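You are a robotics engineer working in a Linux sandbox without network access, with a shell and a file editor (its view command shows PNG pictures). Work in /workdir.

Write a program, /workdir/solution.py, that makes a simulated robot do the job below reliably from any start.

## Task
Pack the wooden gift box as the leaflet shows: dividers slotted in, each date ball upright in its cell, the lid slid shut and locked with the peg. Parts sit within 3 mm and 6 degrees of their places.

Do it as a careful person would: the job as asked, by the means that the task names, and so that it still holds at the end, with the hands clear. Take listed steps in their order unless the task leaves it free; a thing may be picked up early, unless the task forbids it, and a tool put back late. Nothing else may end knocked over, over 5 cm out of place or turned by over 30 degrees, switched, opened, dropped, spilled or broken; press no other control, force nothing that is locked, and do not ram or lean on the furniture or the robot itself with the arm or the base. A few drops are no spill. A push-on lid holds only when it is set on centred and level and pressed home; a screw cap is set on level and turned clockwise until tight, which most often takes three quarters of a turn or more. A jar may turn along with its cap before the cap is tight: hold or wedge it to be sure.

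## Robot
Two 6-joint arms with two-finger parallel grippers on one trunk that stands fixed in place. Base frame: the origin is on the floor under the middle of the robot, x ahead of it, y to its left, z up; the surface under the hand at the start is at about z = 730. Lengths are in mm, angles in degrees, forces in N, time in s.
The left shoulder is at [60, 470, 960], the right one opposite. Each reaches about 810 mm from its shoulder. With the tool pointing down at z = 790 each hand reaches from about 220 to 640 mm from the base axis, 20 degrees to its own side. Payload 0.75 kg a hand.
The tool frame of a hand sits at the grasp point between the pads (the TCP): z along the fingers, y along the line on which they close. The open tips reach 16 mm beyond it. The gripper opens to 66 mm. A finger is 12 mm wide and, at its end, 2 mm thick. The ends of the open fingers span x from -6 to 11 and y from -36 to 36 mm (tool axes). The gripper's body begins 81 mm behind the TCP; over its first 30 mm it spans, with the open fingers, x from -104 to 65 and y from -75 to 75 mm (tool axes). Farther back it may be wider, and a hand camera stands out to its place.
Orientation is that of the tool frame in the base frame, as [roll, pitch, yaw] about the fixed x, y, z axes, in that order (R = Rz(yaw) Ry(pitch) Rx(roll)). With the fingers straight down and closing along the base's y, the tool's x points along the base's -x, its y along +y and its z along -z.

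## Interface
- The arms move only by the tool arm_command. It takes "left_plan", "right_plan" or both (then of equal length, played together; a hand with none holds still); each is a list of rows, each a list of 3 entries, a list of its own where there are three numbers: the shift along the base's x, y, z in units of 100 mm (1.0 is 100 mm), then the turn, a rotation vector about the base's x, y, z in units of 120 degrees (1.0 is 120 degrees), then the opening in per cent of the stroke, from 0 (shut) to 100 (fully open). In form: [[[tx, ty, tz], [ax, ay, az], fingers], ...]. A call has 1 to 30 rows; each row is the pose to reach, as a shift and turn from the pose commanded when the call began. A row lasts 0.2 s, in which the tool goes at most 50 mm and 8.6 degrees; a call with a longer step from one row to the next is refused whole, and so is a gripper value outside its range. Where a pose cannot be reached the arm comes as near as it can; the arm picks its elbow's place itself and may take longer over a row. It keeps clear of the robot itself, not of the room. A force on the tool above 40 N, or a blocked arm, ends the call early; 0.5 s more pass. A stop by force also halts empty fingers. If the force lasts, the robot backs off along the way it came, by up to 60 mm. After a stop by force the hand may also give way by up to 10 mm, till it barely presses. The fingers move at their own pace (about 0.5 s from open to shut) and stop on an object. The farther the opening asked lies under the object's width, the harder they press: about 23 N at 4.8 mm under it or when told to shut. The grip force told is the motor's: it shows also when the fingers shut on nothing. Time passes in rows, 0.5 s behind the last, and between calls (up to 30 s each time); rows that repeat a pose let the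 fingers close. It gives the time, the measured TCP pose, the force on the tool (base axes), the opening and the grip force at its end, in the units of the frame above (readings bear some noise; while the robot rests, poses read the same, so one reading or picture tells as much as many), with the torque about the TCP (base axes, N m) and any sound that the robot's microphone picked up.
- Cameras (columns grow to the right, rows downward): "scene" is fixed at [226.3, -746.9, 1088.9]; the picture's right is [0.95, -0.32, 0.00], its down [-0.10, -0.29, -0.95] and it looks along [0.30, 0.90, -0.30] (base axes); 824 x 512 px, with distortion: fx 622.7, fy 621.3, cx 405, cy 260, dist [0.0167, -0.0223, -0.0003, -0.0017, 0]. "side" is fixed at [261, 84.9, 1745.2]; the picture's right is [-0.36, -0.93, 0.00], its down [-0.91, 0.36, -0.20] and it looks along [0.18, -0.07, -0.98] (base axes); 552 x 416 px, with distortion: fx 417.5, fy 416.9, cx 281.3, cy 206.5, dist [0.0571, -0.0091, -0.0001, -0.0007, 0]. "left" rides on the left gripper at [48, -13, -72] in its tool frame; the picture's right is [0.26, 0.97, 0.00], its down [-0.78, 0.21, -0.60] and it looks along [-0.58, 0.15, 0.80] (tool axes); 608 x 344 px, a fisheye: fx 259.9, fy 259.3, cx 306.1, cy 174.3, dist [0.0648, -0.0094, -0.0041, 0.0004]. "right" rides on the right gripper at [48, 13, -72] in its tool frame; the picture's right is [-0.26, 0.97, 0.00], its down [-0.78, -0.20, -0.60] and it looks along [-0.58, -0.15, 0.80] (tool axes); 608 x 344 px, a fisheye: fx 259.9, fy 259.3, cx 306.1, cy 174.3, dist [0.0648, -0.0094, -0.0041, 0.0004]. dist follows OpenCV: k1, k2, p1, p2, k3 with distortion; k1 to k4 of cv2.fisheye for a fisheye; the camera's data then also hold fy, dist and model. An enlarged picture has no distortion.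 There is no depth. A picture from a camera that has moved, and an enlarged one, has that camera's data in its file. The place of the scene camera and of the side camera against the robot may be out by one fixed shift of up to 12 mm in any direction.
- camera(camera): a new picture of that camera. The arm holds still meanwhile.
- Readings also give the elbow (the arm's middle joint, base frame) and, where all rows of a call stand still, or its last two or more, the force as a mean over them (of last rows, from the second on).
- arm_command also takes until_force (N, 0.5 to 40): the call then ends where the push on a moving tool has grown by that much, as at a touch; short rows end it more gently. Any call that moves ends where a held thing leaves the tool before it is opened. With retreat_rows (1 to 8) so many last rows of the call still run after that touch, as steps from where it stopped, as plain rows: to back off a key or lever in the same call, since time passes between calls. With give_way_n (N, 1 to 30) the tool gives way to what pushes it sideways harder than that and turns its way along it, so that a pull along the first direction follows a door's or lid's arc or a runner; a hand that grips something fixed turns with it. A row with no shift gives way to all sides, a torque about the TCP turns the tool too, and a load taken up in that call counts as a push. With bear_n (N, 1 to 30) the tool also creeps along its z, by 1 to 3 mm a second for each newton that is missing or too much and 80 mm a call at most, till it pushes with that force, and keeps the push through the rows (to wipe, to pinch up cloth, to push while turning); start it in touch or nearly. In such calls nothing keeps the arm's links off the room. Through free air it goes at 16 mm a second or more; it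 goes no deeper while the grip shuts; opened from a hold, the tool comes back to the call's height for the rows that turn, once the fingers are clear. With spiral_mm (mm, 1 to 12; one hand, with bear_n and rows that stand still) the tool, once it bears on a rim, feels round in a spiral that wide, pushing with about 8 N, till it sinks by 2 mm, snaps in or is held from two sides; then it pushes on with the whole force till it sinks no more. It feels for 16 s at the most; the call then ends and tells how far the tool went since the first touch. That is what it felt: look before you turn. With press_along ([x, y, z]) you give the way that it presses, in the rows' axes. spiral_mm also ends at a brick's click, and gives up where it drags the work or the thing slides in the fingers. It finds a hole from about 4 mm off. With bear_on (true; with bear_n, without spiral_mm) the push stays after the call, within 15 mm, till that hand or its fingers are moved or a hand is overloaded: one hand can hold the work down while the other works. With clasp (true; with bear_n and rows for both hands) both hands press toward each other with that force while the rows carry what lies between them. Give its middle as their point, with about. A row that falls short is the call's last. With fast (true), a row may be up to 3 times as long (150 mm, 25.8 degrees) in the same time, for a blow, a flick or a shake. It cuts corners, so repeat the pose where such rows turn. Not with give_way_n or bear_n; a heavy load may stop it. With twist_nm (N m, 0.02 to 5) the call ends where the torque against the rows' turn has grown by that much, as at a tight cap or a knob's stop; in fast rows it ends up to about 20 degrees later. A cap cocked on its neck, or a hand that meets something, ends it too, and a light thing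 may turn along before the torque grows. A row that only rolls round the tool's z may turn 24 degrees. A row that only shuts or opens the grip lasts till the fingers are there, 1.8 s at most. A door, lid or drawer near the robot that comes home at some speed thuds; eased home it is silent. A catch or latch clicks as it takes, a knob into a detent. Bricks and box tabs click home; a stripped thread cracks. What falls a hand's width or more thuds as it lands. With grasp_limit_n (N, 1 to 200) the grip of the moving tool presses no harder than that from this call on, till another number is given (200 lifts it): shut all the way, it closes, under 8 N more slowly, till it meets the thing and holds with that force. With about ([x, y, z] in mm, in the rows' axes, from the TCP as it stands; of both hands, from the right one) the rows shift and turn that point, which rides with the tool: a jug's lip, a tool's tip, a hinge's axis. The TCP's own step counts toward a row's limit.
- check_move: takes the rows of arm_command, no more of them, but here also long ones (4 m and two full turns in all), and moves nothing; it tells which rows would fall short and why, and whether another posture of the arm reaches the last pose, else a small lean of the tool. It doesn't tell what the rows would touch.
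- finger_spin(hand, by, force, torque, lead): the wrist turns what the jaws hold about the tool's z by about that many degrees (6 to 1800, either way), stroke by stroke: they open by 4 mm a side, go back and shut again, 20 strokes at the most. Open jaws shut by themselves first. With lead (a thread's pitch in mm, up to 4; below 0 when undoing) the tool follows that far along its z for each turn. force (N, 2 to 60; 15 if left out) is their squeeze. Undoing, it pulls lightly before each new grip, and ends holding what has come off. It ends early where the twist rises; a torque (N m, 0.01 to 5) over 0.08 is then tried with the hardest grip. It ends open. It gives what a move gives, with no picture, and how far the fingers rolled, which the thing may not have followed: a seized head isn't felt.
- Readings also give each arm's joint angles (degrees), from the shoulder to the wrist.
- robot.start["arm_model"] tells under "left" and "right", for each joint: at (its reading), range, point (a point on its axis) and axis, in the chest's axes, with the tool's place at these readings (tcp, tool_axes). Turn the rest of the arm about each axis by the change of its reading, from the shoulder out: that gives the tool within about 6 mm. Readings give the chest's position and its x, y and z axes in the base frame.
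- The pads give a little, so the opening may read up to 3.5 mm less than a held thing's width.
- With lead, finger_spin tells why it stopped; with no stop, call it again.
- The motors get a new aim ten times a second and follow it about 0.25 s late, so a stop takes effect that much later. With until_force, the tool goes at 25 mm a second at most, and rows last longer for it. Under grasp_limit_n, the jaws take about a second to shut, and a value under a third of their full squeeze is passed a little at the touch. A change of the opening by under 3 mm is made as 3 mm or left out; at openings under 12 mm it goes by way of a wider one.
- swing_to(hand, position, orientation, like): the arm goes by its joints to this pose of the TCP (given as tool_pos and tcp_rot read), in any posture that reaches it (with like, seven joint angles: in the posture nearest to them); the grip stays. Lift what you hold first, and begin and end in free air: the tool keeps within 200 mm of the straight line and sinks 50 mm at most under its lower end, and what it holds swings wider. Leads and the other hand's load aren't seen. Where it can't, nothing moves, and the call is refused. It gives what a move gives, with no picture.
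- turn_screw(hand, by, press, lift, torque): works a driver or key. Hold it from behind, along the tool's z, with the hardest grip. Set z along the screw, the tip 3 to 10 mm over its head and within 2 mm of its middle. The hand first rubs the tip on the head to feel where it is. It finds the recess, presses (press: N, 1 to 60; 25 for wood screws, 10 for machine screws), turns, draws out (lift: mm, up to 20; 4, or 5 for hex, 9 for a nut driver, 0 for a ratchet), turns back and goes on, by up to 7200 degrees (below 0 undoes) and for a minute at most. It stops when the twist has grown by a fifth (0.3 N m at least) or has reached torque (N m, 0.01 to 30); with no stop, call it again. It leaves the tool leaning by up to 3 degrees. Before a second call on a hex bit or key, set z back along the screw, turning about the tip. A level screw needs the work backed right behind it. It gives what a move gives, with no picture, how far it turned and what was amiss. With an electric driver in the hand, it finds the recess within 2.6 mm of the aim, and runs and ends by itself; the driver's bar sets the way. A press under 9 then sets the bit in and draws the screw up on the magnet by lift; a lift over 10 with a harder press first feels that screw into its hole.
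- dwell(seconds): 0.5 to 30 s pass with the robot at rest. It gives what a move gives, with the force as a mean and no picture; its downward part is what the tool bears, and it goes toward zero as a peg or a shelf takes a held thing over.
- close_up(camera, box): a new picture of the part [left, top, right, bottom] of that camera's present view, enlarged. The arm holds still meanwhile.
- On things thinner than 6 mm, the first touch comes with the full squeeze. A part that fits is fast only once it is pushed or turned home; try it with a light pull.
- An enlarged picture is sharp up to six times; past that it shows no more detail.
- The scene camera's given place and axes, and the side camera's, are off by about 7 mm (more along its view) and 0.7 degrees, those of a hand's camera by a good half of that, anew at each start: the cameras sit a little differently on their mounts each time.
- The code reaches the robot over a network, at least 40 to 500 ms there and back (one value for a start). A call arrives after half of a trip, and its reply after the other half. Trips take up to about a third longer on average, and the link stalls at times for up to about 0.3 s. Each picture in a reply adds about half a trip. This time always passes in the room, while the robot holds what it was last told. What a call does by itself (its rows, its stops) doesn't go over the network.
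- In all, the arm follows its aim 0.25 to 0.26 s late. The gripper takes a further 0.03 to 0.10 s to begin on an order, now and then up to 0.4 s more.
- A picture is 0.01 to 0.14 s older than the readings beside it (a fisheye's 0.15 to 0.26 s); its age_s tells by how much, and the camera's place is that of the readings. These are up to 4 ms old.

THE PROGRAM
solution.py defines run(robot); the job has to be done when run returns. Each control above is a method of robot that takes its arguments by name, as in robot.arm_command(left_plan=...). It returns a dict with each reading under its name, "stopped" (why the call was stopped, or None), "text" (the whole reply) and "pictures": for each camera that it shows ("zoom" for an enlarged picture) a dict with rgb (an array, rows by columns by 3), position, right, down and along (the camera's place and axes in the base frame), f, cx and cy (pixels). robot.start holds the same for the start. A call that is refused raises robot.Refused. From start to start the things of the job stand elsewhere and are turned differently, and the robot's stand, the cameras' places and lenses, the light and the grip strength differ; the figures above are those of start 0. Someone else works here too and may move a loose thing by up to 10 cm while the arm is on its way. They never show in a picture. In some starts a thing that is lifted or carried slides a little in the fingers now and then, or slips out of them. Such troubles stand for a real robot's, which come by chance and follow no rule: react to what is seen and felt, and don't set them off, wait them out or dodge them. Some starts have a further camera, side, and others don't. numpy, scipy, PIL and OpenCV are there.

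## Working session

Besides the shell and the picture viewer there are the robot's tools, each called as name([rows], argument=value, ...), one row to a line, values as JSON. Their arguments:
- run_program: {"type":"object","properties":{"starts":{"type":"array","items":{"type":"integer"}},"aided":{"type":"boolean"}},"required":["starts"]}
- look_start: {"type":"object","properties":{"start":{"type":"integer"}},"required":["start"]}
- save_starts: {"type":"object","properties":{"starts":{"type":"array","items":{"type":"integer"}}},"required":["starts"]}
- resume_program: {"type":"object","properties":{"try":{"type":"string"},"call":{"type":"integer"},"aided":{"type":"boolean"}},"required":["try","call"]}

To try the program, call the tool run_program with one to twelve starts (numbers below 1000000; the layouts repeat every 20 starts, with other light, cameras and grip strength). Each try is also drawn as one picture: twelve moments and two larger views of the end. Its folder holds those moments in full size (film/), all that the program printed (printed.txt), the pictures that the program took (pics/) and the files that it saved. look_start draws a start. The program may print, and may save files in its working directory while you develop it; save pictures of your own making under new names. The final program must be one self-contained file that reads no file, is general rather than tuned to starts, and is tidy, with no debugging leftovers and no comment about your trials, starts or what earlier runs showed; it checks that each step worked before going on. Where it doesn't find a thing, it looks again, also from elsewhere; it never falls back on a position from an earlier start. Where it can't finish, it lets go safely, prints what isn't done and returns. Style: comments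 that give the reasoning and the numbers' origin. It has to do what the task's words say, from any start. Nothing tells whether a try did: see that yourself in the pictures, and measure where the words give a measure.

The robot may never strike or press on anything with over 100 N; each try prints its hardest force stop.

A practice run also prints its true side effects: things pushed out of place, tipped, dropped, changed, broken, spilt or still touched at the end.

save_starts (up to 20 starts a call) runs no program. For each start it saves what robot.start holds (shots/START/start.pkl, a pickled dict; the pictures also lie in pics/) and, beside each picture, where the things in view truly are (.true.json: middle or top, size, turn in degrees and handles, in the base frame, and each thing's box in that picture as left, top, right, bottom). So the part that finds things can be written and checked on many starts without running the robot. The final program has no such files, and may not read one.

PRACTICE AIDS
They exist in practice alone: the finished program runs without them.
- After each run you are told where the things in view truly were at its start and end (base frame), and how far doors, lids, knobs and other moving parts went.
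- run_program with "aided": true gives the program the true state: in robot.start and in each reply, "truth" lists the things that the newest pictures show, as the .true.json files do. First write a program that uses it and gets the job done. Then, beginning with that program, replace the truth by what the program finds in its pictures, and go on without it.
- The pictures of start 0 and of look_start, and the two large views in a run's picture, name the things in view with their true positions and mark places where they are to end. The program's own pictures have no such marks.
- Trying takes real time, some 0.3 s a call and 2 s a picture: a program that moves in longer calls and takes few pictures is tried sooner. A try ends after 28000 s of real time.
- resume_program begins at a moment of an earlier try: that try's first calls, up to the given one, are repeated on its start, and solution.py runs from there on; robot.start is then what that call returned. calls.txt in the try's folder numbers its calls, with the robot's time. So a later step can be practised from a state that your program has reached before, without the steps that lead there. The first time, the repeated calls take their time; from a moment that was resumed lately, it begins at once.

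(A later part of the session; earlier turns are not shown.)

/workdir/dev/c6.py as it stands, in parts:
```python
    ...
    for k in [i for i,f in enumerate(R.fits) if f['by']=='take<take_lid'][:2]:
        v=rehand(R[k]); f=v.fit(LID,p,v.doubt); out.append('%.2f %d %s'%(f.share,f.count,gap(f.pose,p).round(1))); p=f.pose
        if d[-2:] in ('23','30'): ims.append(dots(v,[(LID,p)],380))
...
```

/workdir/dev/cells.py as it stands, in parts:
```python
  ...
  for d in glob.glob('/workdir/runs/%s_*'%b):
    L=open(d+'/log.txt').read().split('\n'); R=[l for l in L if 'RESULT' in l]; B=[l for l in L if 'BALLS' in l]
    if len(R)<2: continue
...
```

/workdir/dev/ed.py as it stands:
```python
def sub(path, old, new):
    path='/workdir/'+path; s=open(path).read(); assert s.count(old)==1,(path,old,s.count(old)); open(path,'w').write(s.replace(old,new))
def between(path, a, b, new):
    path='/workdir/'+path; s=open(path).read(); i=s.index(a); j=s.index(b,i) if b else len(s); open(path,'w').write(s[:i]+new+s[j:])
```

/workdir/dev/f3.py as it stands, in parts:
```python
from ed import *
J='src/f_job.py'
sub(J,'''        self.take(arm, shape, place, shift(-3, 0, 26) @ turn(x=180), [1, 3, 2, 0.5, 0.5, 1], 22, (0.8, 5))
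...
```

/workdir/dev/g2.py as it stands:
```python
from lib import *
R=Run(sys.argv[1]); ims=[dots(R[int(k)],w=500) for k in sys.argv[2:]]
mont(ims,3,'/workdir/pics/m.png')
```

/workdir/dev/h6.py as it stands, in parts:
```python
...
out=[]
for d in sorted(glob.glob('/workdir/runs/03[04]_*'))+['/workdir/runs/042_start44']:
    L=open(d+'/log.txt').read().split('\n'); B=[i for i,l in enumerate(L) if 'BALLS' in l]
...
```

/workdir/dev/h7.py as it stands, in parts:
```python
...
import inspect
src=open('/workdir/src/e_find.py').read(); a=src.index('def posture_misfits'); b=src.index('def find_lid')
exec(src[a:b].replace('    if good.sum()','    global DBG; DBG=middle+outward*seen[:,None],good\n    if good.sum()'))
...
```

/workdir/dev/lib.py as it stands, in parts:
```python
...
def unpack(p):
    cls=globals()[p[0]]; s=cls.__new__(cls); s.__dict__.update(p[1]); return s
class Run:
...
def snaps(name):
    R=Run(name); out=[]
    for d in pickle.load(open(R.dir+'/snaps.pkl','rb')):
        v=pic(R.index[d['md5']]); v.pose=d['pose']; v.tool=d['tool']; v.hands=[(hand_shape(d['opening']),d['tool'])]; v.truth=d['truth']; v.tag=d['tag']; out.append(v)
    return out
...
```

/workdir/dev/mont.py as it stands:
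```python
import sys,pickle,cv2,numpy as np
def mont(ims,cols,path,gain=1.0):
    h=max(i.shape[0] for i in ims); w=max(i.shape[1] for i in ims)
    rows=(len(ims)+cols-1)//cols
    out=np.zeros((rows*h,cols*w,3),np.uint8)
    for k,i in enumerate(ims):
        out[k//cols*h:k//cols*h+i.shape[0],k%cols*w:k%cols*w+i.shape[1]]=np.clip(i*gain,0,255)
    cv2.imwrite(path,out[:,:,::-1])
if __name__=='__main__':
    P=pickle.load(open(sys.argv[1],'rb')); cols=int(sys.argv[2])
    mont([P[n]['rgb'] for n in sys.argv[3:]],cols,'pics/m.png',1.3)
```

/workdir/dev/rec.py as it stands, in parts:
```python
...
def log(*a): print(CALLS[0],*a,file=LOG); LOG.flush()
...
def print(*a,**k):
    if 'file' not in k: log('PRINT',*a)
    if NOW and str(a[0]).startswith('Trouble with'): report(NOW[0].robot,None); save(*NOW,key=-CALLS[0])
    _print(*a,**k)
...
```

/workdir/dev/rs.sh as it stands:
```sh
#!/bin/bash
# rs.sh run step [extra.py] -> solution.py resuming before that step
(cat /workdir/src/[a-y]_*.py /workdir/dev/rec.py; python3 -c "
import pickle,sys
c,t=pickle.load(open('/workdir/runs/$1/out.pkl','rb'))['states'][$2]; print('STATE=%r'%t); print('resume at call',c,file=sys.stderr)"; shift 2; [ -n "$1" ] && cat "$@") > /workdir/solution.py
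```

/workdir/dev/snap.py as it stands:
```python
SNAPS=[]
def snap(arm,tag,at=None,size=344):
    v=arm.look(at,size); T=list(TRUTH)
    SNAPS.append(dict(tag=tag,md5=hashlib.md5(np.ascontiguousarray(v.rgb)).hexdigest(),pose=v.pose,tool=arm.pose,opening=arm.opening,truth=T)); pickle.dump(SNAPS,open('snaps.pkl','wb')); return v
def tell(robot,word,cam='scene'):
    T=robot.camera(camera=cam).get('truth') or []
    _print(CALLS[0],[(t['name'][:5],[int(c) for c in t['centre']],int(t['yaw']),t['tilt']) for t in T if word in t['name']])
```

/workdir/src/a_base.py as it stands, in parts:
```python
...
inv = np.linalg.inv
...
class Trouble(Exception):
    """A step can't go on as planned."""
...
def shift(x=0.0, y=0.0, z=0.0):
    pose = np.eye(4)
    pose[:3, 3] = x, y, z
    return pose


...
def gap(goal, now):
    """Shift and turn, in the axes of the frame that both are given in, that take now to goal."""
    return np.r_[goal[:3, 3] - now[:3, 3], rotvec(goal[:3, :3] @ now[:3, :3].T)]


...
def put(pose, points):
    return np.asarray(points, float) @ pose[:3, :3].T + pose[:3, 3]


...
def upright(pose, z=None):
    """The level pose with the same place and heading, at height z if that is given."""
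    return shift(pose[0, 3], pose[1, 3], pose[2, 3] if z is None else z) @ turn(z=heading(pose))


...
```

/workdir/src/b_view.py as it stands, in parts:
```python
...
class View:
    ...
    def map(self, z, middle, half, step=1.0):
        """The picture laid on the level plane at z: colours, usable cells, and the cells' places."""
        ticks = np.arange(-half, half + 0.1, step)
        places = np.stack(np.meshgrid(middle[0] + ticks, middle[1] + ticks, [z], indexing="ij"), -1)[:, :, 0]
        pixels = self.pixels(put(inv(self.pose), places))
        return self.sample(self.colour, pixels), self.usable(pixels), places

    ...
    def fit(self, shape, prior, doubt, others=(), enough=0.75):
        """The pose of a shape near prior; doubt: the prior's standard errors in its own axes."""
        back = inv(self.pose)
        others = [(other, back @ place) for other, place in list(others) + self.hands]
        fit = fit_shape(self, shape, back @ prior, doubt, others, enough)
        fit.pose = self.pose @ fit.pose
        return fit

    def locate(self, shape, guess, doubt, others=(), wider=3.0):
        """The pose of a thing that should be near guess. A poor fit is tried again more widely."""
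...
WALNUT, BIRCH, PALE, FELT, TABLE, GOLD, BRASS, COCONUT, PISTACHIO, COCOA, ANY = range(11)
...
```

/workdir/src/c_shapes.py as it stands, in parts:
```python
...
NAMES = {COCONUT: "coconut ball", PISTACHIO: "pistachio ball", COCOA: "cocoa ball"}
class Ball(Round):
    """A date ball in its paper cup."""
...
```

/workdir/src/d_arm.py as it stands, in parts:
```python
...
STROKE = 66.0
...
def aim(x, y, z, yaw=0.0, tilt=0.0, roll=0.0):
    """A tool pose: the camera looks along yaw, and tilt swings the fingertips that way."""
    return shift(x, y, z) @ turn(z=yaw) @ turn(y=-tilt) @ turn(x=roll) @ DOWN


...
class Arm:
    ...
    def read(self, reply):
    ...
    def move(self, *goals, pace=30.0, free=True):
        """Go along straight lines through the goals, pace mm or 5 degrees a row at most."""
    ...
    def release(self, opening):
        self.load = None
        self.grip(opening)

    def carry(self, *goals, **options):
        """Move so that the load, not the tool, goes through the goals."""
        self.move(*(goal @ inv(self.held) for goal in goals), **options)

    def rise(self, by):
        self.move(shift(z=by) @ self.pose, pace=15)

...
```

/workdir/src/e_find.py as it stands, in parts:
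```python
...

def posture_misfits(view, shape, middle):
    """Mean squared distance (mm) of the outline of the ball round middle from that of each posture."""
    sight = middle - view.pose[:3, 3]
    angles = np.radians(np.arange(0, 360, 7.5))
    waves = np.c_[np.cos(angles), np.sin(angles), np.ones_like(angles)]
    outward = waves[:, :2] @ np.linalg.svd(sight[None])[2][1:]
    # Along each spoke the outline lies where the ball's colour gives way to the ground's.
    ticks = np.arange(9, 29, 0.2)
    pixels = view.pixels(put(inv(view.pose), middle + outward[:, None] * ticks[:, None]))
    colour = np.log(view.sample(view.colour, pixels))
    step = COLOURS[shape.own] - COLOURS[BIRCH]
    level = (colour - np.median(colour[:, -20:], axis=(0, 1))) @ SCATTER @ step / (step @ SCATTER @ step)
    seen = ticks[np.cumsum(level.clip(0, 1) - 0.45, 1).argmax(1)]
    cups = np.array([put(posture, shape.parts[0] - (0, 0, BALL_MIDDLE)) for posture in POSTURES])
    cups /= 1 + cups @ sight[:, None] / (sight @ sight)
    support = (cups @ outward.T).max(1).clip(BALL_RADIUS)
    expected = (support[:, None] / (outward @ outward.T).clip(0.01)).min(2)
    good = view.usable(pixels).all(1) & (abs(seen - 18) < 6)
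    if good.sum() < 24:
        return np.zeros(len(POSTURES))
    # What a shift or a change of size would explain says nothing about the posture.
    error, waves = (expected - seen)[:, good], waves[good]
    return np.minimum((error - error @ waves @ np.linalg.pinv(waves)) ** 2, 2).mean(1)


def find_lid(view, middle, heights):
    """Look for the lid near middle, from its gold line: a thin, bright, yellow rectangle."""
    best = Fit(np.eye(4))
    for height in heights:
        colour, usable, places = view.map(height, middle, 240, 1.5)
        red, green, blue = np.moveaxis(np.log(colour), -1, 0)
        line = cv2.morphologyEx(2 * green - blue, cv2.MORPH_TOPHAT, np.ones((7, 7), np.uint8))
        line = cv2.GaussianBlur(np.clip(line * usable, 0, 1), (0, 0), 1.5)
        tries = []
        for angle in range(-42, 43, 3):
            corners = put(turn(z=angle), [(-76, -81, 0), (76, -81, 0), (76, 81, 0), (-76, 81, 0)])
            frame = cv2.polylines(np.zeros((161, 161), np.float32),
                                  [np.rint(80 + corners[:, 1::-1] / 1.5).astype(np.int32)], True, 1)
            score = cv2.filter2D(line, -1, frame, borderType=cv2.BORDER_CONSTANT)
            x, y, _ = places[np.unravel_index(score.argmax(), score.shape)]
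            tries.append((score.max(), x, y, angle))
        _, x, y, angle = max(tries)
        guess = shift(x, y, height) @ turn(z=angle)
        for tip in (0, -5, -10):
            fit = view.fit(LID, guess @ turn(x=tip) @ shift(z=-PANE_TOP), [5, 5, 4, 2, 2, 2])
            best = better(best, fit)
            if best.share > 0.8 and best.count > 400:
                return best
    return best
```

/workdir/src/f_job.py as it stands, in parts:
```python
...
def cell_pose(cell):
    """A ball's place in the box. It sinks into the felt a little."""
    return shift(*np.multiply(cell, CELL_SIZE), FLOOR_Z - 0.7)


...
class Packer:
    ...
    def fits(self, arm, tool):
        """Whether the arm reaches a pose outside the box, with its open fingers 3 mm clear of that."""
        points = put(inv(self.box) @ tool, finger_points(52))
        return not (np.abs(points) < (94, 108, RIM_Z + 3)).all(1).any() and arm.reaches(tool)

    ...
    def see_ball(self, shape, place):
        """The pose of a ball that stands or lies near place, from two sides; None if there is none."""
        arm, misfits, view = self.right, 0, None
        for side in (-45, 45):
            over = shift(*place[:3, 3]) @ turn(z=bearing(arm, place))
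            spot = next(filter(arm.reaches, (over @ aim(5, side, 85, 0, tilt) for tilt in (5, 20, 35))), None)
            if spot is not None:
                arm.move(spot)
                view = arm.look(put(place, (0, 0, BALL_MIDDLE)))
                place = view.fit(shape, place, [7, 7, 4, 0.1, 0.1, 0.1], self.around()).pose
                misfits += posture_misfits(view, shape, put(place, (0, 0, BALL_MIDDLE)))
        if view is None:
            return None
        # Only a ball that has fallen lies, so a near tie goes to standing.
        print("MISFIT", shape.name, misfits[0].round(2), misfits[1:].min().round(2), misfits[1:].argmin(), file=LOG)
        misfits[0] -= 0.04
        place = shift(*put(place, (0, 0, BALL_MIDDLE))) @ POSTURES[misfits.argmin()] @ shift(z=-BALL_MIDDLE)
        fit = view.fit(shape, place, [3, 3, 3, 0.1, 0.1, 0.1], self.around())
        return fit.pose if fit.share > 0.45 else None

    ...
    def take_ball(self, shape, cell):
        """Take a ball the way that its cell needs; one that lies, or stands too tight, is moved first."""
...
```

View /workdir/pics/m.png

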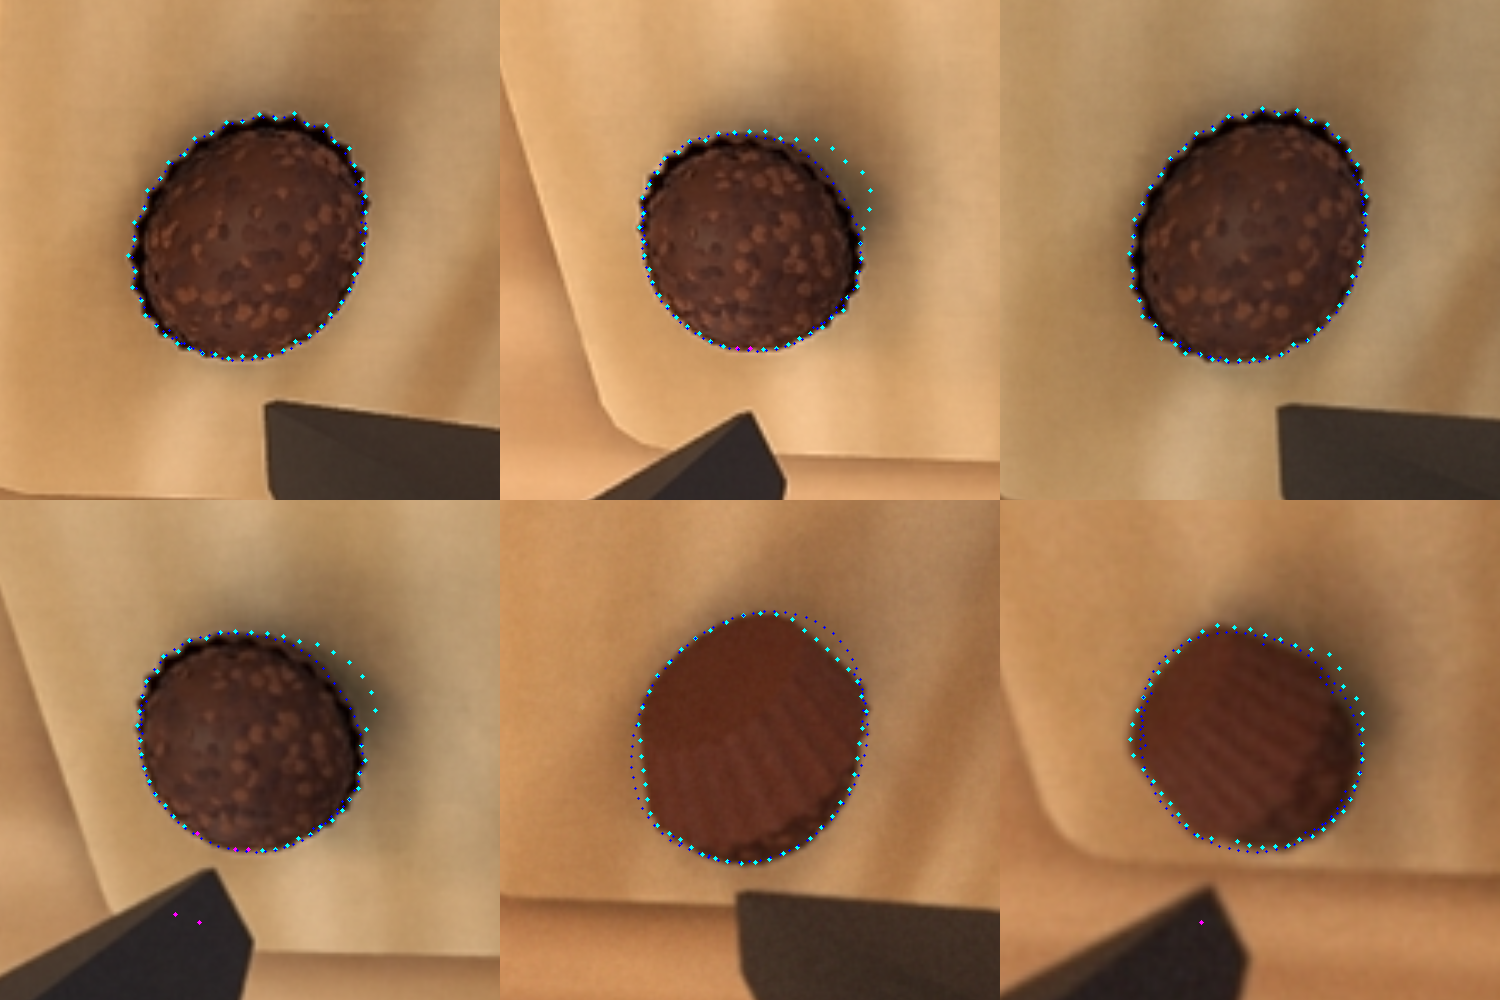

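```bash
cd /workdir/dev && cat > h8.py <<'EOF'
from lib import *
data=[]
for d in sorted(glob.glob('/workdir/runs/043_*'))+['/workdir/runs/042_start44']:
    R=Run(os.path.basename(d)); ks=[]
    for l in open(d+'/log.txt'):
        if 'see_ball<' in l and '#' in l: ks.append(int(l.split()[1][1:]))
        if 'MISFIT' in l:
            m0=float(l.split()[3])
            if m0>0: data.append((d[-11:]+' %d'%ks[-1],'042' in d and m0>.6,[(R[k],put(R[k].fitted,(0,0,17))) for k in ks[-2:]]))
S=snaps('039_start44')[1:]
for a,b in zip(S[::2],S[1::2]):
    t=a.tag[0]; shape=Ball([f for f,n in NAMES.items() if n[:6]==t['name'][:6]][0]); c=np.array(t['centre'])+(1,-1,0); vs=[]
    for v in (a,b):
        v.shape=shape; vs.append((v,put(v.fit(shape,shift(*c)@shift(z=-17),[6,6,2,.1,.1,.1]).pose,(0,0,17))))
    data.append(('039 '+t['name'][:6],t['tilt']>0,vs))
src=open('/workdir/src/e_find.py').read(); a=src.index('def posture_misfits'); b=src.index('def find_lid'); src=src[a:b]
old='ticks[np.cumsum(level.clip(0, 1) - 0.45, 1).argmax(1)]'
V={'now':old,'t.6':old.replace('0.45','0.6'),'t.7':old.replace('0.45','0.7')}
for w in (0.005,0.02):
  for s in (2,3.5):
    V['g%s %s'%(w,s)]='ticks[(%s*np.cumsum(level.clip(0, 1) - 0.45, 1)-gaussian_filter1d(level.clip(0,1),%s,order=1)*%s).argmax(1)]'%(w,s,s)
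for name,new in V.items():
    exec(src.replace(old,new)); out=[]
    for tag,lying,vs in data:
        m=sum(posture_misfits(v,v.shape,mid) for v,mid in vs); out.append((lying,vs[0][0].shape.own,m[0],m[1:].min(),m[1:].argmin()))
    o=np.array(out); U=o[o[:,0]==0]; L=o[o[:,0]==1]
    print(name,'upright max',[U[U[:,1]==f,2].max().round(2).item() for f in (7,8,9)],'margin',np.sort(U[:,3]-U[:,2])[:4],'lying min',np.sort(L[:,2])[:3],'margin',np.sort(L[:,2]-L[:,3])[:4],L[:,4].astype(int).tolist())
EOF
time python3 h8.py
```

```text
now upright max [0.54, 0.26, 0.74] margin [-0.02  0.01  0.01  0.01] lying min [0.73 0.76 0.76] margin [0.07 0.13 0.29 0.35] [58, 19, 50, 2, 6, 67, 4, 40, 40, 49, 3, 50, 59, 67, 6, 49, 40]
t.6 upright max [0.79, 0.4, 0.28] margin [-0.18 -0.15 -0.13 -0.11] lying min [0.69 0.71 0.78] margin [0.26 0.26 0.28 0.32] [58, 19, 50, 2, 6, 67, 4, 40, 40, 49, 3, 50, 59, 67, 6, 49, 40]
t.7 upright max [0.9, 0.95, 0.3] margin [-0.31 -0.3  -0.26 -0.26] lying min [0.73 0.73 0.87] margin [0.1  0.17 0.33 0.34] [58, 19, 50, 2, 6, 67, 4, 40, 40, 49, 3, 50, 59, 67, 6, 49, 40]
g0.005 2 upright max [0.99, 0.28, 0.18] margin [-0.1  -0.04  0.03  0.04] lying min [0.73 0.78 0.8 ] margin [0.34 0.34 0.37 0.38] [58, 19, 50, 2, 6, 67, 4, 40, 40, 49, 3, 50, 59, 67, 6, 49, 40]
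g0.005 3.5 upright max [0.92, 0.25, 0.19] margin [-0.04  0.01  0.07  0.09] lying min [0.72 0.77 0.79] margin [0.31 0.33 0.35 0.37] [58, 19, 50, 2, 6, 67, 4, 40, 40, 49, 3, 50, 59, 67, 6, 49, 40]
g0.02 2 upright max [0.98, 0.28, 0.18] margin [-0.08  0.05  0.06  0.08] lying min [0.75 0.76 0.77] margin [0.35 0.36 0.36 0.37] [58, 19, 50, 2, 6, 67, 4, 40, 40, 49, 3, 50, 59, 67, 6, 49, 40]
g0.02 3.5 upright max [0.9, 0.22, 0.19] margin [-0.05  0.02  0.09  0.09] lying min [0.71 0.75 0.77] margin [0.33 0.34 0.36 0.37] [58, 19, 50, 2, 6, 67, 4, 40, 40, 49, 3, 50, 59, 67, 6, 49, 40]
real	1m22.774s
user	1m14.386s
sys	0m4.197s
```

```bash
cd /workdir/dev && python3 - <<'EOF'
s=open('h8.py').read()
a=s.index("V={'now'"); b=s.index("for name,new in V")
s=s[:a]+"V={str(t):old.replace('0.45','(0.65 if shape.own==COCOA else %s)'%t) for t in (0.25,0.32,0.38,0.45)}\n"+s[b:]
open('h8.py','w').write(s)
EOF
time python3 h8.py
```

```text
0.25 upright max [0.8, 0.43, 0.21] margin [0.1  0.14 0.14 0.16] lying min [0.71 0.72 0.72] margin [0.21 0.23 0.3  0.32] [58, 19, 50, 2, 6, 67, 4, 40, 40, 49, 3, 50, 59, 67, 6, 49, 40]
0.32 upright max [0.43, 0.36, 0.21] margin [0.1  0.14 0.15 0.15] lying min [0.72 0.72 0.73] margin [0.29 0.31 0.32 0.35] [58, 19, 50, 2, 6, 67, 4, 40, 40, 49, 3, 50, 59, 67, 6, 49, 40]
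0.38 upright max [0.48, 0.3, 0.21] margin [0.1  0.13 0.14 0.15] lying min [0.7  0.72 0.72] margin [0.31 0.32 0.35 0.36] [58, 19, 50, 2, 6, 67, 4, 40, 40, 49, 3, 50, 59, 67, 6, 49, 40]
0.45 upright max [0.54, 0.26, 0.21] margin [0.07 0.08 0.1  0.11] lying min [0.72 0.72 0.73] margin [0.32 0.35 0.35 0.35] [58, 19, 50, 2, 6, 67, 4, 40, 40, 49, 3, 50, 59, 67, 6, 49, 40]
real	0m37.835s
user	0m35.127s
sys	0m2.138s
```

```bash
cd /workdir && python3 - <<'EOF'
import sys; sys.path.insert(0,'dev')
from ed import *
sub('src/e_find.py','''    # Along each spoke the outline lies where the ball's colour gives way to the ground's.
''','''    # Along each spoke the outline lies where the ball's colour (level 1) gives way to the ground's
    # (level 0). The ball's own shadow has 0.3 for the dark cocoa, and less than 0 for the others.
''')
sub('src/e_find.py','''level.clip(0, 1) - 0.45, 1)''','''level.clip(0, 1) - (0.65 if shape.own == COCOA else 0.38), 1)''')
sub('src/f_job.py','misfits[0] -= 0.04','misfits[0] -= 0.1')
EOF
cat > dev/drop.py <<'EOF'

_take_ball=Packer.take_ball
def take_ball_(job,shape,cell):
    _take_ball(job,shape,cell)
    if cell in DROPS:
        x,y,z=DROPS.pop(cell); arm=job.right
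        arm.carry(job.box@shift(x,y,max(z,68))); arm.carry(job.box@shift(x,y,z)); arm.release(50); arm.slipped=True
        raise Trouble('test drop')
Packer.take_ball=take_ball_
EOF
dev/rs.sh 043_start53 7 dev/drop.py <(echo "UNTIL=17; DROPS={(1,1):(10,-40,68),(0,0):(0,0,40),(-1,-1):(30,-135,68),(-1,1):(-40,10,68),(0,-1):(53,-50,68),(1,-1):(0,45,68),(-1,0):(20,-96,68)}")
```

```text
resume at call 192
```

resume_program(try="043_start53", call=192, aided=true)

```text
start 53: the program ran to its end; ended at 831 s after 263 calls; force stops 0; side effects: none; picture: runs/044_start53/film.png
truly, at the start (base frame, mm): wooden gift box middle [519.0, 34.0, 757.0], turned -99.0 degrees; long divider middle [408.0, 298.0, 752.0], turned -92.0 degrees; short divider middle [344.0, 300.0, 752.0], turned -92.0 degrees; long divider middle [440.0, 297.0, 752.0], turned -92.0 degrees; short divider middle [376.0, 299.0, 752.0], turned -92.0 degrees; coconut date ball middle [447.0, -157.0, 756.0], turned -86.0 degrees; coconut date ball middle [452.0, -227.0, 756.0], turned -86.0 degrees; coconut date ball middle [458.0, -297.0, 756.0], turned -86.0 degrees; pistachio date ball middle [522.0, -152.0, 756.0], turned -86.0 degrees; pistachio date ball middle [527.0, -221.0, 756.0], turned -86.0 degrees; pistachio date ball middle [533.0, -291.0, 756.0], turned -86.0 degrees; cocoa date ball middle [596.0, -146.0, 756.0], turned -86.0 degrees; cocoa date ball middle [602.0, -216.0, 756.0], turned -86.0 degrees; cocoa date ball middle [607.0, -285.0, 756.0], turned -86.0 degrees; sliding window lid middle [559.0, 295.0, 757.0], turned -92.0 degrees; brass peg middle [394.0, -317.0, 760.0], turned -86.0 degrees
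truly, at the end (base frame, mm): wooden gift box middle [382.0, 32.0, 757.0], turned -90.0 degrees; long divider middle [356.0, 30.0, 748.0], turned -90.0 degrees; short divider middle [382.0, 59.0, 748.0], turned 0.0 degrees; long divider middle [409.0, 30.0, 748.0], turned -90.0 degrees; short divider middle [382.0, 0.0, 748.0], turned 0.0 degrees; coconut date ball middle [383.0, 29.0, 752.0], turned -125.0 degrees; coconut date ball middle [379.0, -40.0, 752.0], turned 44.0 degrees; coconut date ball middle [435.0, 89.0, 752.0], turned -103.0 degrees; pistachio date ball middle [522.0, -152.0, 756.0], turned -86.0 degrees; pistachio date ball middle [527.0, -221.0, 756.0], turned -86.0 degrees; pistachio date ball middle [533.0, -291.0, 756.0], turned -86.0 degrees; cocoa date ball middle [596.0, -146.0, 756.0], turned -86.0 degrees; cocoa date ball middle [602.0, -216.0, 756.0], turned -86.0 degrees; cocoa date ball middle [607.0, -285.0, 756.0], turned -86.0 degrees; sliding window lid middle [558.0, 295.0, 757.0], turned -92.0 degrees; brass peg middle [395.0, -318.0, 760.0], turned -86.0 degrees
Trouble with a coconut ball: test drop.
Trouble with a coconut ball: test drop.
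Trouble with a coconut ball: no coconut ball is to be seen.
Trouble with a coconut ball: no coconut ball is to be seen.
Trouble with a coconut ball: no coconut ball is to be seen.
Trouble with a coconut ball: no coconut ball is to be seen.
Trouble with a coconut ball: no coconut ball is to be seen.
Not done from 9 a coconut ball
```

```bash
cd /workdir && grep -n "STEP\|PRINT\|take_stray\|grip right\|grip_in_cell" runs/044_start53/log.txt | sed 's/\[.*@//' | cut -c1-130 | head -70; grep TRUTHS runs/044_start53/log.txt | head -2 | grep -o "('coconut[^)]*)"
```

```text
1:192 STEP 7 a coconut ball t=0
25:208 grip right 0 -> 32.3 3.0
30:213 grip right 50 -> 50.4 0.2
31:213 PRINT Trouble with a coconut ball: test drop.
34:216 grip right 58.4 -> 58.3 0.1
39:223 grip right 66.0 -> 66.0 0.0
41:227 #15 take_stray<add_ball box 0.86 2170  [379.3  33.2 728.6]
42:227 #16 find_round<take_stray coconut_ball 0.27 7  [466.  -40.3 740.4]
43:227 #17 find_round<take_stray coconut_ball 0.28 7  [465.7  25.8 740.5]
44:227 #18 find_round<take_stray coconut_ball 0.11 5  [451.   80.3 740.1]
45:227 #19 find_round<take_stray coconut_ball 0.25 18  [391.2  70.7 739.8]
46:227 #20 find_round<take_stray coconut_ball 0.17 12  [391.5  19.6 739.7]
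65:239 grip right 0 -> 33.2 2.6
79:250 grip right 39 -> 38.5 0.1
84:252 STEP 8 a coconut ball t=473
101:263 grip right 0 -> 33.0 2.9
106:268 grip right 50 -> 50.2 0.0
107:268 PRINT Trouble with a coconut ball: test drop.
110:271 grip right 58.2 -> 58.1 0.0
115:278 grip right 66.0 -> 66.0 0.0
117:282 #53 take_stray<add_ball box 0.86 2150  [378.5  32.1 729.5]
118:282 #54 find_round<take_stray coconut_ball 0.09 3  [462.6  25.  740.4]
119:282 #55 find_round<take_stray coconut_ball 0.24 7  [465.8 -38.3 740.3]
120:282 #56 find_round<take_stray coconut_ball 0.00 0  [426.5  83.1 740. ]
121:282 #57 find_round<take_stray coconut_ball 0.77 62  [375.5  30.3 739.9]
122:282 #58 find_round<take_stray coconut_ball 0.09 6  [337.6  64.4 739.9]
125:285 #59 grip_in_cell<take_stray box 0.84 1140  [378.   32.5 730.3]
132:292 grip right 0 -> 33.0 2.5
136:296 grip right 56 -> 56.1 0.0
157:311 grip right 0 -> 32.6 3.1
176:327 grip right 39 -> 38.5 0.0
180:329 STEP 9 a coconut ball t=620
215:343 PRINT Trouble with a coconut ball: no coconut ball is to be seen.
218:346 grip right 66.0 -> 65.6 0.0
222:352 grip right 66.0 -> 65.6 0.0
256:368 PRINT Trouble with a coconut ball: no coconut ball is to be seen.
259:371 grip right 66.0 -> 65.6 0.1
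263:377 grip right 66.0 -> 65.6 0.1
296:393 PRINT Trouble with a coconut ball: no coconut ball is to be seen.
299:396 grip right 66.0 -> 65.6 0.0
303:402 grip right 66.0 -> 65.6 0.0
336:418 PRINT Trouble with a coconut ball: no coconut ball is to be seen.
339:421 grip right 66.0 -> 65.6 0.0
343:427 grip right 66.0 -> 65.6 0.0
377:443 PRINT Trouble with a coconut ball: no coconut ball is to be seen.
379:444 PRINT Not done from 9 a coconut ball
381:446 grip right 66.0 -> 65.6 0.2
383:450 grip right 66.0 -> 65.6 0.0
('coconut date ball', [447.0, -157.0, 756.0], -86.0, 0)
('coconut date ball', [379.0, -39.0, 752.0], 43.0, 130)
('coconut date ball', [419.0, -293.0, 756.0], -86.0, 0)
('coconut date ball', [380.0, 29.0, 752.0], -125.0, 0)
('coconut date ball', [379.0, -40.0, 752.0], 44.0, 130)
('coconut date ball', [435.0, 89.0, 752.0], -103.0, 0)
```

```bash
cd /workdir/dev && python3 g2.py 044_start53 15 57
```

```text
(no output)
```

View /workdir/pics/m.png

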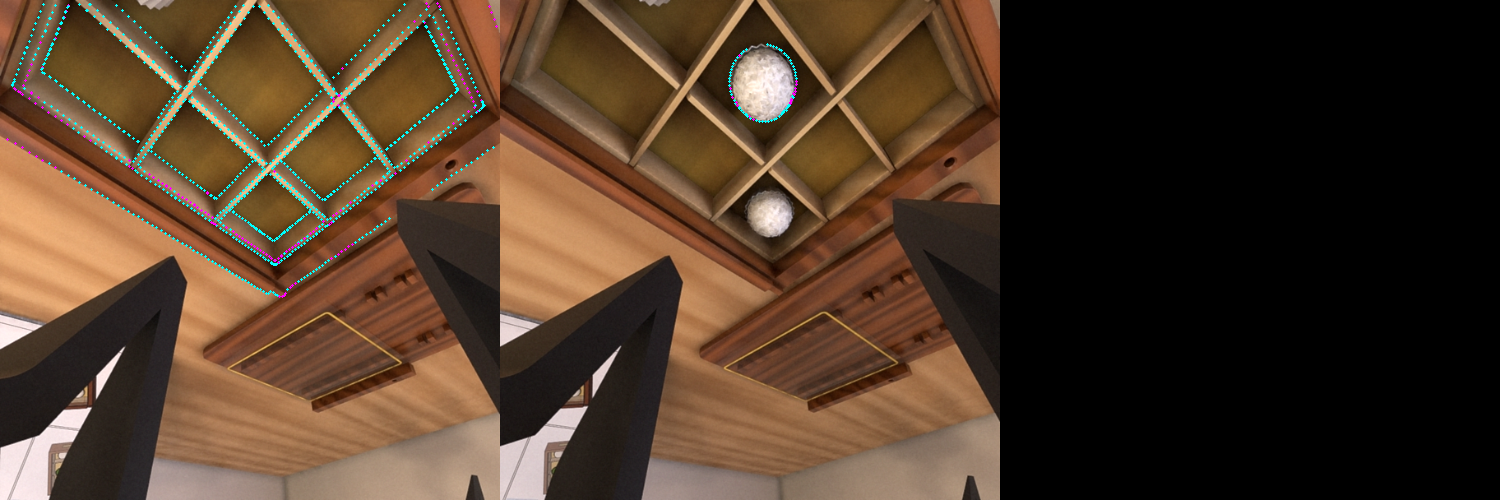

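```bash
cd /workdir && cat > dev/drop2.py <<'EOF'

def exp(robot,job):
    arm=job.right
    def views():
        arm.asked=STROKE
        for column in (1,0,-1):
            middle=job.box@cell_pose((0,column)); arm.move(middle@aim(0,-25,120,90,10)); v=snap(arm,(column,job.box),put(middle,(0,0,17)))
    views()
    for fl,cell,(x,y) in ((COCOA,(1,-1),(45,-50)),(COCOA,(-1,0),(-38,10)),(PISTACHIO,(1,0),(40,15)),(PISTACHIO,(-1,1),(-50,42)),):
        job.take_ball(Ball(fl),cell); arm.carry(job.box@shift(x,y,68)); arm.release(50); arm.rise(30)
    views()
EOF
dev/rs.sh 044_start53 9 dev/snap.py dev/drop2.py
```

```text
resume at call 329
```

resume_program(try="044_start53", call=329, aided=true)

```text
start 53: the program ran to its end; ended at 784 s after 86 calls; force stops 0; side effects: none; picture: runs/045_start53/film.png
truly, at the start (base frame, mm): wooden gift box middle [519.0, 34.0, 757.0], turned -99.0 degrees; long divider middle [408.0, 298.0, 752.0], turned -92.0 degrees; short divider middle [344.0, 300.0, 752.0], turned -92.0 degrees; long divider middle [440.0, 297.0, 752.0], turned -92.0 degrees; short divider middle [376.0, 299.0, 752.0], turned -92.0 degrees; coconut date ball middle [447.0, -157.0, 756.0], turned -86.0 degrees; coconut date ball middle [452.0, -227.0, 756.0], turned -86.0 degrees; coconut date ball middle [458.0, -297.0, 756.0], turned -86.0 degrees; pistachio date ball middle [522.0, -152.0, 756.0], turned -86.0 degrees; pistachio date ball middle [527.0, -221.0, 756.0], turned -86.0 degrees; pistachio date ball middle [533.0, -291.0, 756.0], turned -86.0 degrees; cocoa date ball middle [596.0, -146.0, 756.0], turned -86.0 degrees; cocoa date ball middle [602.0, -216.0, 756.0], turned -86.0 degrees; cocoa date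 ball middle [607.0, -285.0, 756.0], turned -86.0 degrees; sliding window lid middle [559.0, 295.0, 757.0], turned -92.0 degrees; brass peg middle [394.0, -317.0, 760.0], turned -86.0 degrees
truly, at the end (base frame, mm): wooden gift box middle [382.0, 32.0, 757.0], turned -90.0 degrees; long divider middle [356.0, 30.0, 748.0], turned -90.0 degrees; short divider middle [382.0, 59.0, 748.0], turned 0.0 degrees; long divider middle [408.0, 29.0, 748.0], turned -90.0 degrees; short divider middle [382.0, 0.0, 748.0], turned 0.0 degrees; coconut date ball middle [383.0, 29.0, 752.0], turned -125.0 degrees; coconut date ball middle [379.0, -40.0, 752.0], turned 44.0 degrees; coconut date ball middle [435.0, 89.0, 752.0], turned -103.0 degrees; pistachio date ball middle [522.0, -152.0, 756.0], turned -86.0 degrees; pistachio date ball middle [329.0, 77.0, 752.0], turned -103.0 degrees; pistachio date ball middle [441.0, 21.0, 752.0], turned -78.0 degrees; cocoa date ball middle [596.0, -146.0, 756.0], turned -86.0 degrees; cocoa date ball middle [337.0, 40.0, 753.0], turned -91.0 degrees; cocoa date ball middle [427.0, -19.0, 752.0], turned -102.0 degrees; sliding window lid middle [558.0, 295.0, 757.0], turned -92.0 degrees; brass peg middle [395.0, -318.0, 760.0], turned -86.0 degrees
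```

```bash
cd /workdir/dev && grep RESULT ../runs/045_start53/log.txt | cut -c1-400; cat > h9.py <<'EOF'
from lib import *
S=snaps('045_start53'); R=Run('045_start53'); ims=[]
bs=[unpack(f['shape']) for f in R.fits if f['shape'][1].get('name')=='box'] or [unpack(R.fits[-1]['others'][0][0])]
bs=[unpack(f['others'][0][0]) for f in R.fits if f['others']][0]
for v in S:
    col,box=v.tag; box=v.locate(bs,upright(box,730),[3,3,1.5,.5,.5,2]); items=[]
    for r in (-1,0,1):
        out=[]
        for fl in (7,8,9):
            sh=Ball(fl); f=v.fit(sh,box@cell_pose((r,col)),[6,7,.1,.1,.1,.1],[(bs,box)],.55); out.append('%.2f %d %s'%(f.share,f.count,gap(inv(box)@f.pose,cell_pose((r,col)))[:2].round(0)))
        c,u,_=v.map(730+22,put(box@cell_pose((r,col)),(0,0,0)),8,2); c=np.median(np.log(c).reshape(-1,3),0)
        print((r,col),out,c-c.mean(),c.mean().round(2))
    ims.append(cv2.resize(v.rgb,(500,500)))
mont(ims,3,'/workdir/pics/m.png')
EOF
python3 h9.py
```

```text
415 RESULT box [382.0, 32.0] 0.0 coco+0+0 1.0,-0.5,0 | coco+0-1 -3.0,-10.5,0 T130 | coco+1+1 0.0,0.5,0 | coco+1-1 -8.0,10.5,0 | coco+4-3 2.0,1.5,4 | coco-1+0 8.0,10.5,1 T85 | lid 176.0,260.0,-26 | long -0.5,-0.5,0 | long 0.5,0.5,0 | peg 66.3,-445.5,-24 T7 | pist+1+0 6.0,-8.5,0 T130 | pist+3-3 -19.0,-4.5,4 | pist-1+1 0.0,-11.5,0 | short 0.0,0.0,0 | short 0.0,0.0,0 T1Traceback (most recent call last):
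  File "/workdir/dev/h9.py", line 3, in <module>
    bs=[unpack(f['shape']) for f in R.fits if f['shape'][1].get('name')=='box'] or [unpack(R.fits[-1]['others'][0][0])]
                                                                                           ~~~~~~~~~~~~~~~~~~~~^^^
IndexError: list index out of range
```

View /workdir/pics/m.png

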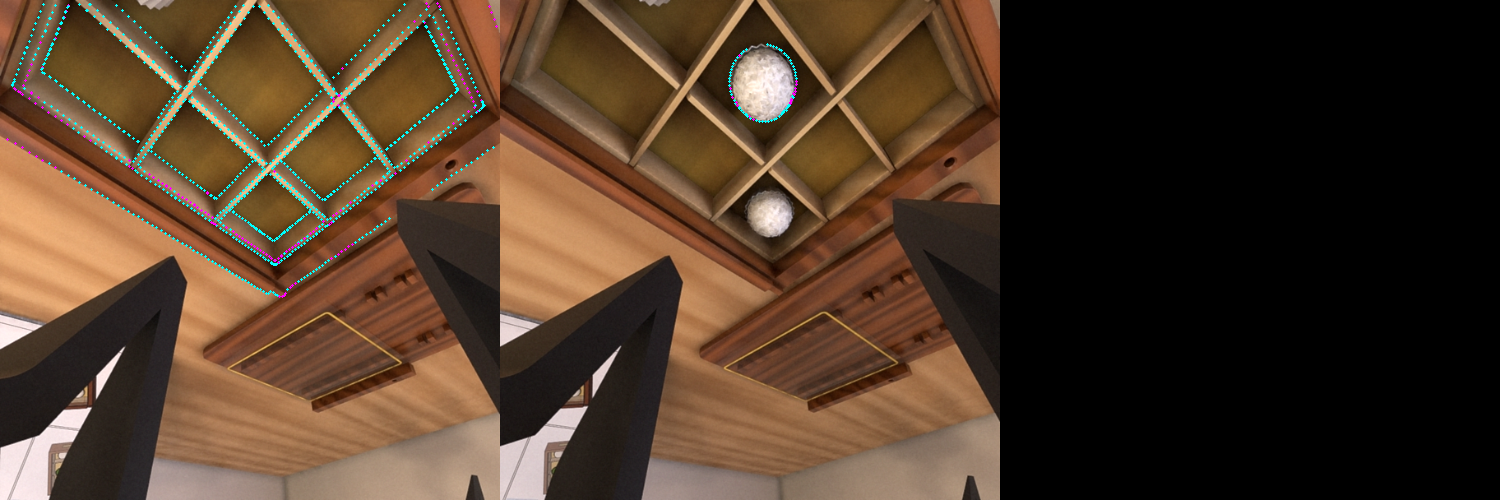

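```bash
cd /workdir/dev && sed -i '3d' h9.py && python3 h9.py
```

```text
(-1, 1) ['0.24 14 [12. 17.]', '0.11 6 [12. -8.]', '0.15 11 [12. -1.]'] [ 0.49  0.13 -0.62] 4.41
(0, 1) ['0.27 21 [14. 18.]', '0.19 15 [14.  3.]', '0.10 7 [-12.  11.]'] [ 0.46  0.14 -0.6 ] 4.56
(1, 1) ['0.57 47 [-0.  1.]', '0.37 31 [-0.  1.]', '0.14 12 [0. 2.]'] [ 0.04 -0.   -0.04] 5.52
(-1, 0) ['0.12 8 [ 6. 17.]', '0.02 2 [-5. -3.]', '0.05 4 [1. 3.]'] [ 0.46  0.12 -0.57] 4.47
(0, 0) ['0.58 49 [ 1. -0.]', '0.54 46 [ 0. -1.]', '0.30 26 [ 0. -1.]'] [ 0.03  0.01 -0.04] 5.54
(1, 0) ['0.23 12 [14. 17.]', '0.17 14 [-0.  0.]', '0.26 21 [ 6. 14.]'] [ 0.45  0.13 -0.58] 4.46
(-1, -1) ['0.12 8 [ 8. 17.]', '0.01 1 [-1. -2.]', '0.11 7 [ 9. 14.]'] [ 0.45  0.11 -0.56] 4.18
(0, -1) ['0.38 24 [-6. -7.]', '0.35 22 [-6. -7.]', '0.20 13 [-7. -7.]'] [ 0.07 -0.01 -0.06] 5.25
(1, -1) ['0.17 9 [15. 17.]', '0.15 13 [-0.  0.]', '0.17 14 [0. 0.]'] [ 0.43  0.12 -0.55] 4.17
(-1, 1) ['0.54 35 [  0. -11.]', '0.55 36 [  0. -11.]', '0.18 12 [  1. -11.]'] [ 0.2  0.3 -0.5] 4.78
(0, 1) ['0.29 22 [14. 18.]', '0.20 16 [14.  3.]', '0.09 6 [-12.  16.]'] [ 0.46  0.13 -0.59] 4.54
(1, 1) ['0.63 52 [-0.  1.]', '0.43 36 [-0.  1.]', '0.17 14 [-0.  2.]'] [ 0.05 -0.01 -0.04] 5.51
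(-1, 0) ['0.37 23 [ 8. 17.]', '0.16 11 [12.  7.]', '0.42 28 [ 8. 13.]'] [ 0.43 -0.   -0.43] 3.93
(0, 0) ['0.61 52 [ 1. -1.]', '0.47 40 [ 1. -1.]', '0.26 22 [ 0. -1.]'] [ 0.05  0.   -0.05] 5.52
(1, 0) ['0.62 38 [ 5. -7.]', '0.56 34 [ 6. -7.]', '0.34 21 [ 6. -7.]'] [-0.1   0.32 -0.22] 4.5
(-1, -1) ['0.17 11 [12. 17.]', '0.09 5 [-14.  -1.]', '0.11 7 [ 8. 14.]'] [ 0.46  0.12 -0.58] 4.14
(0, -1) ['0.40 25 [-6. -7.]', '0.35 22 [-6. -7.]', '0.21 13 [-7. -7.]'] [ 0.07 -0.01 -0.06] 5.21
(1, -1) ['0.30 21 [-14.   9.]', '0.39 27 [-7. 12.]', '0.56 39 [-7. 10.]'] [ 0.42  0.02 -0.44] 3.44
```

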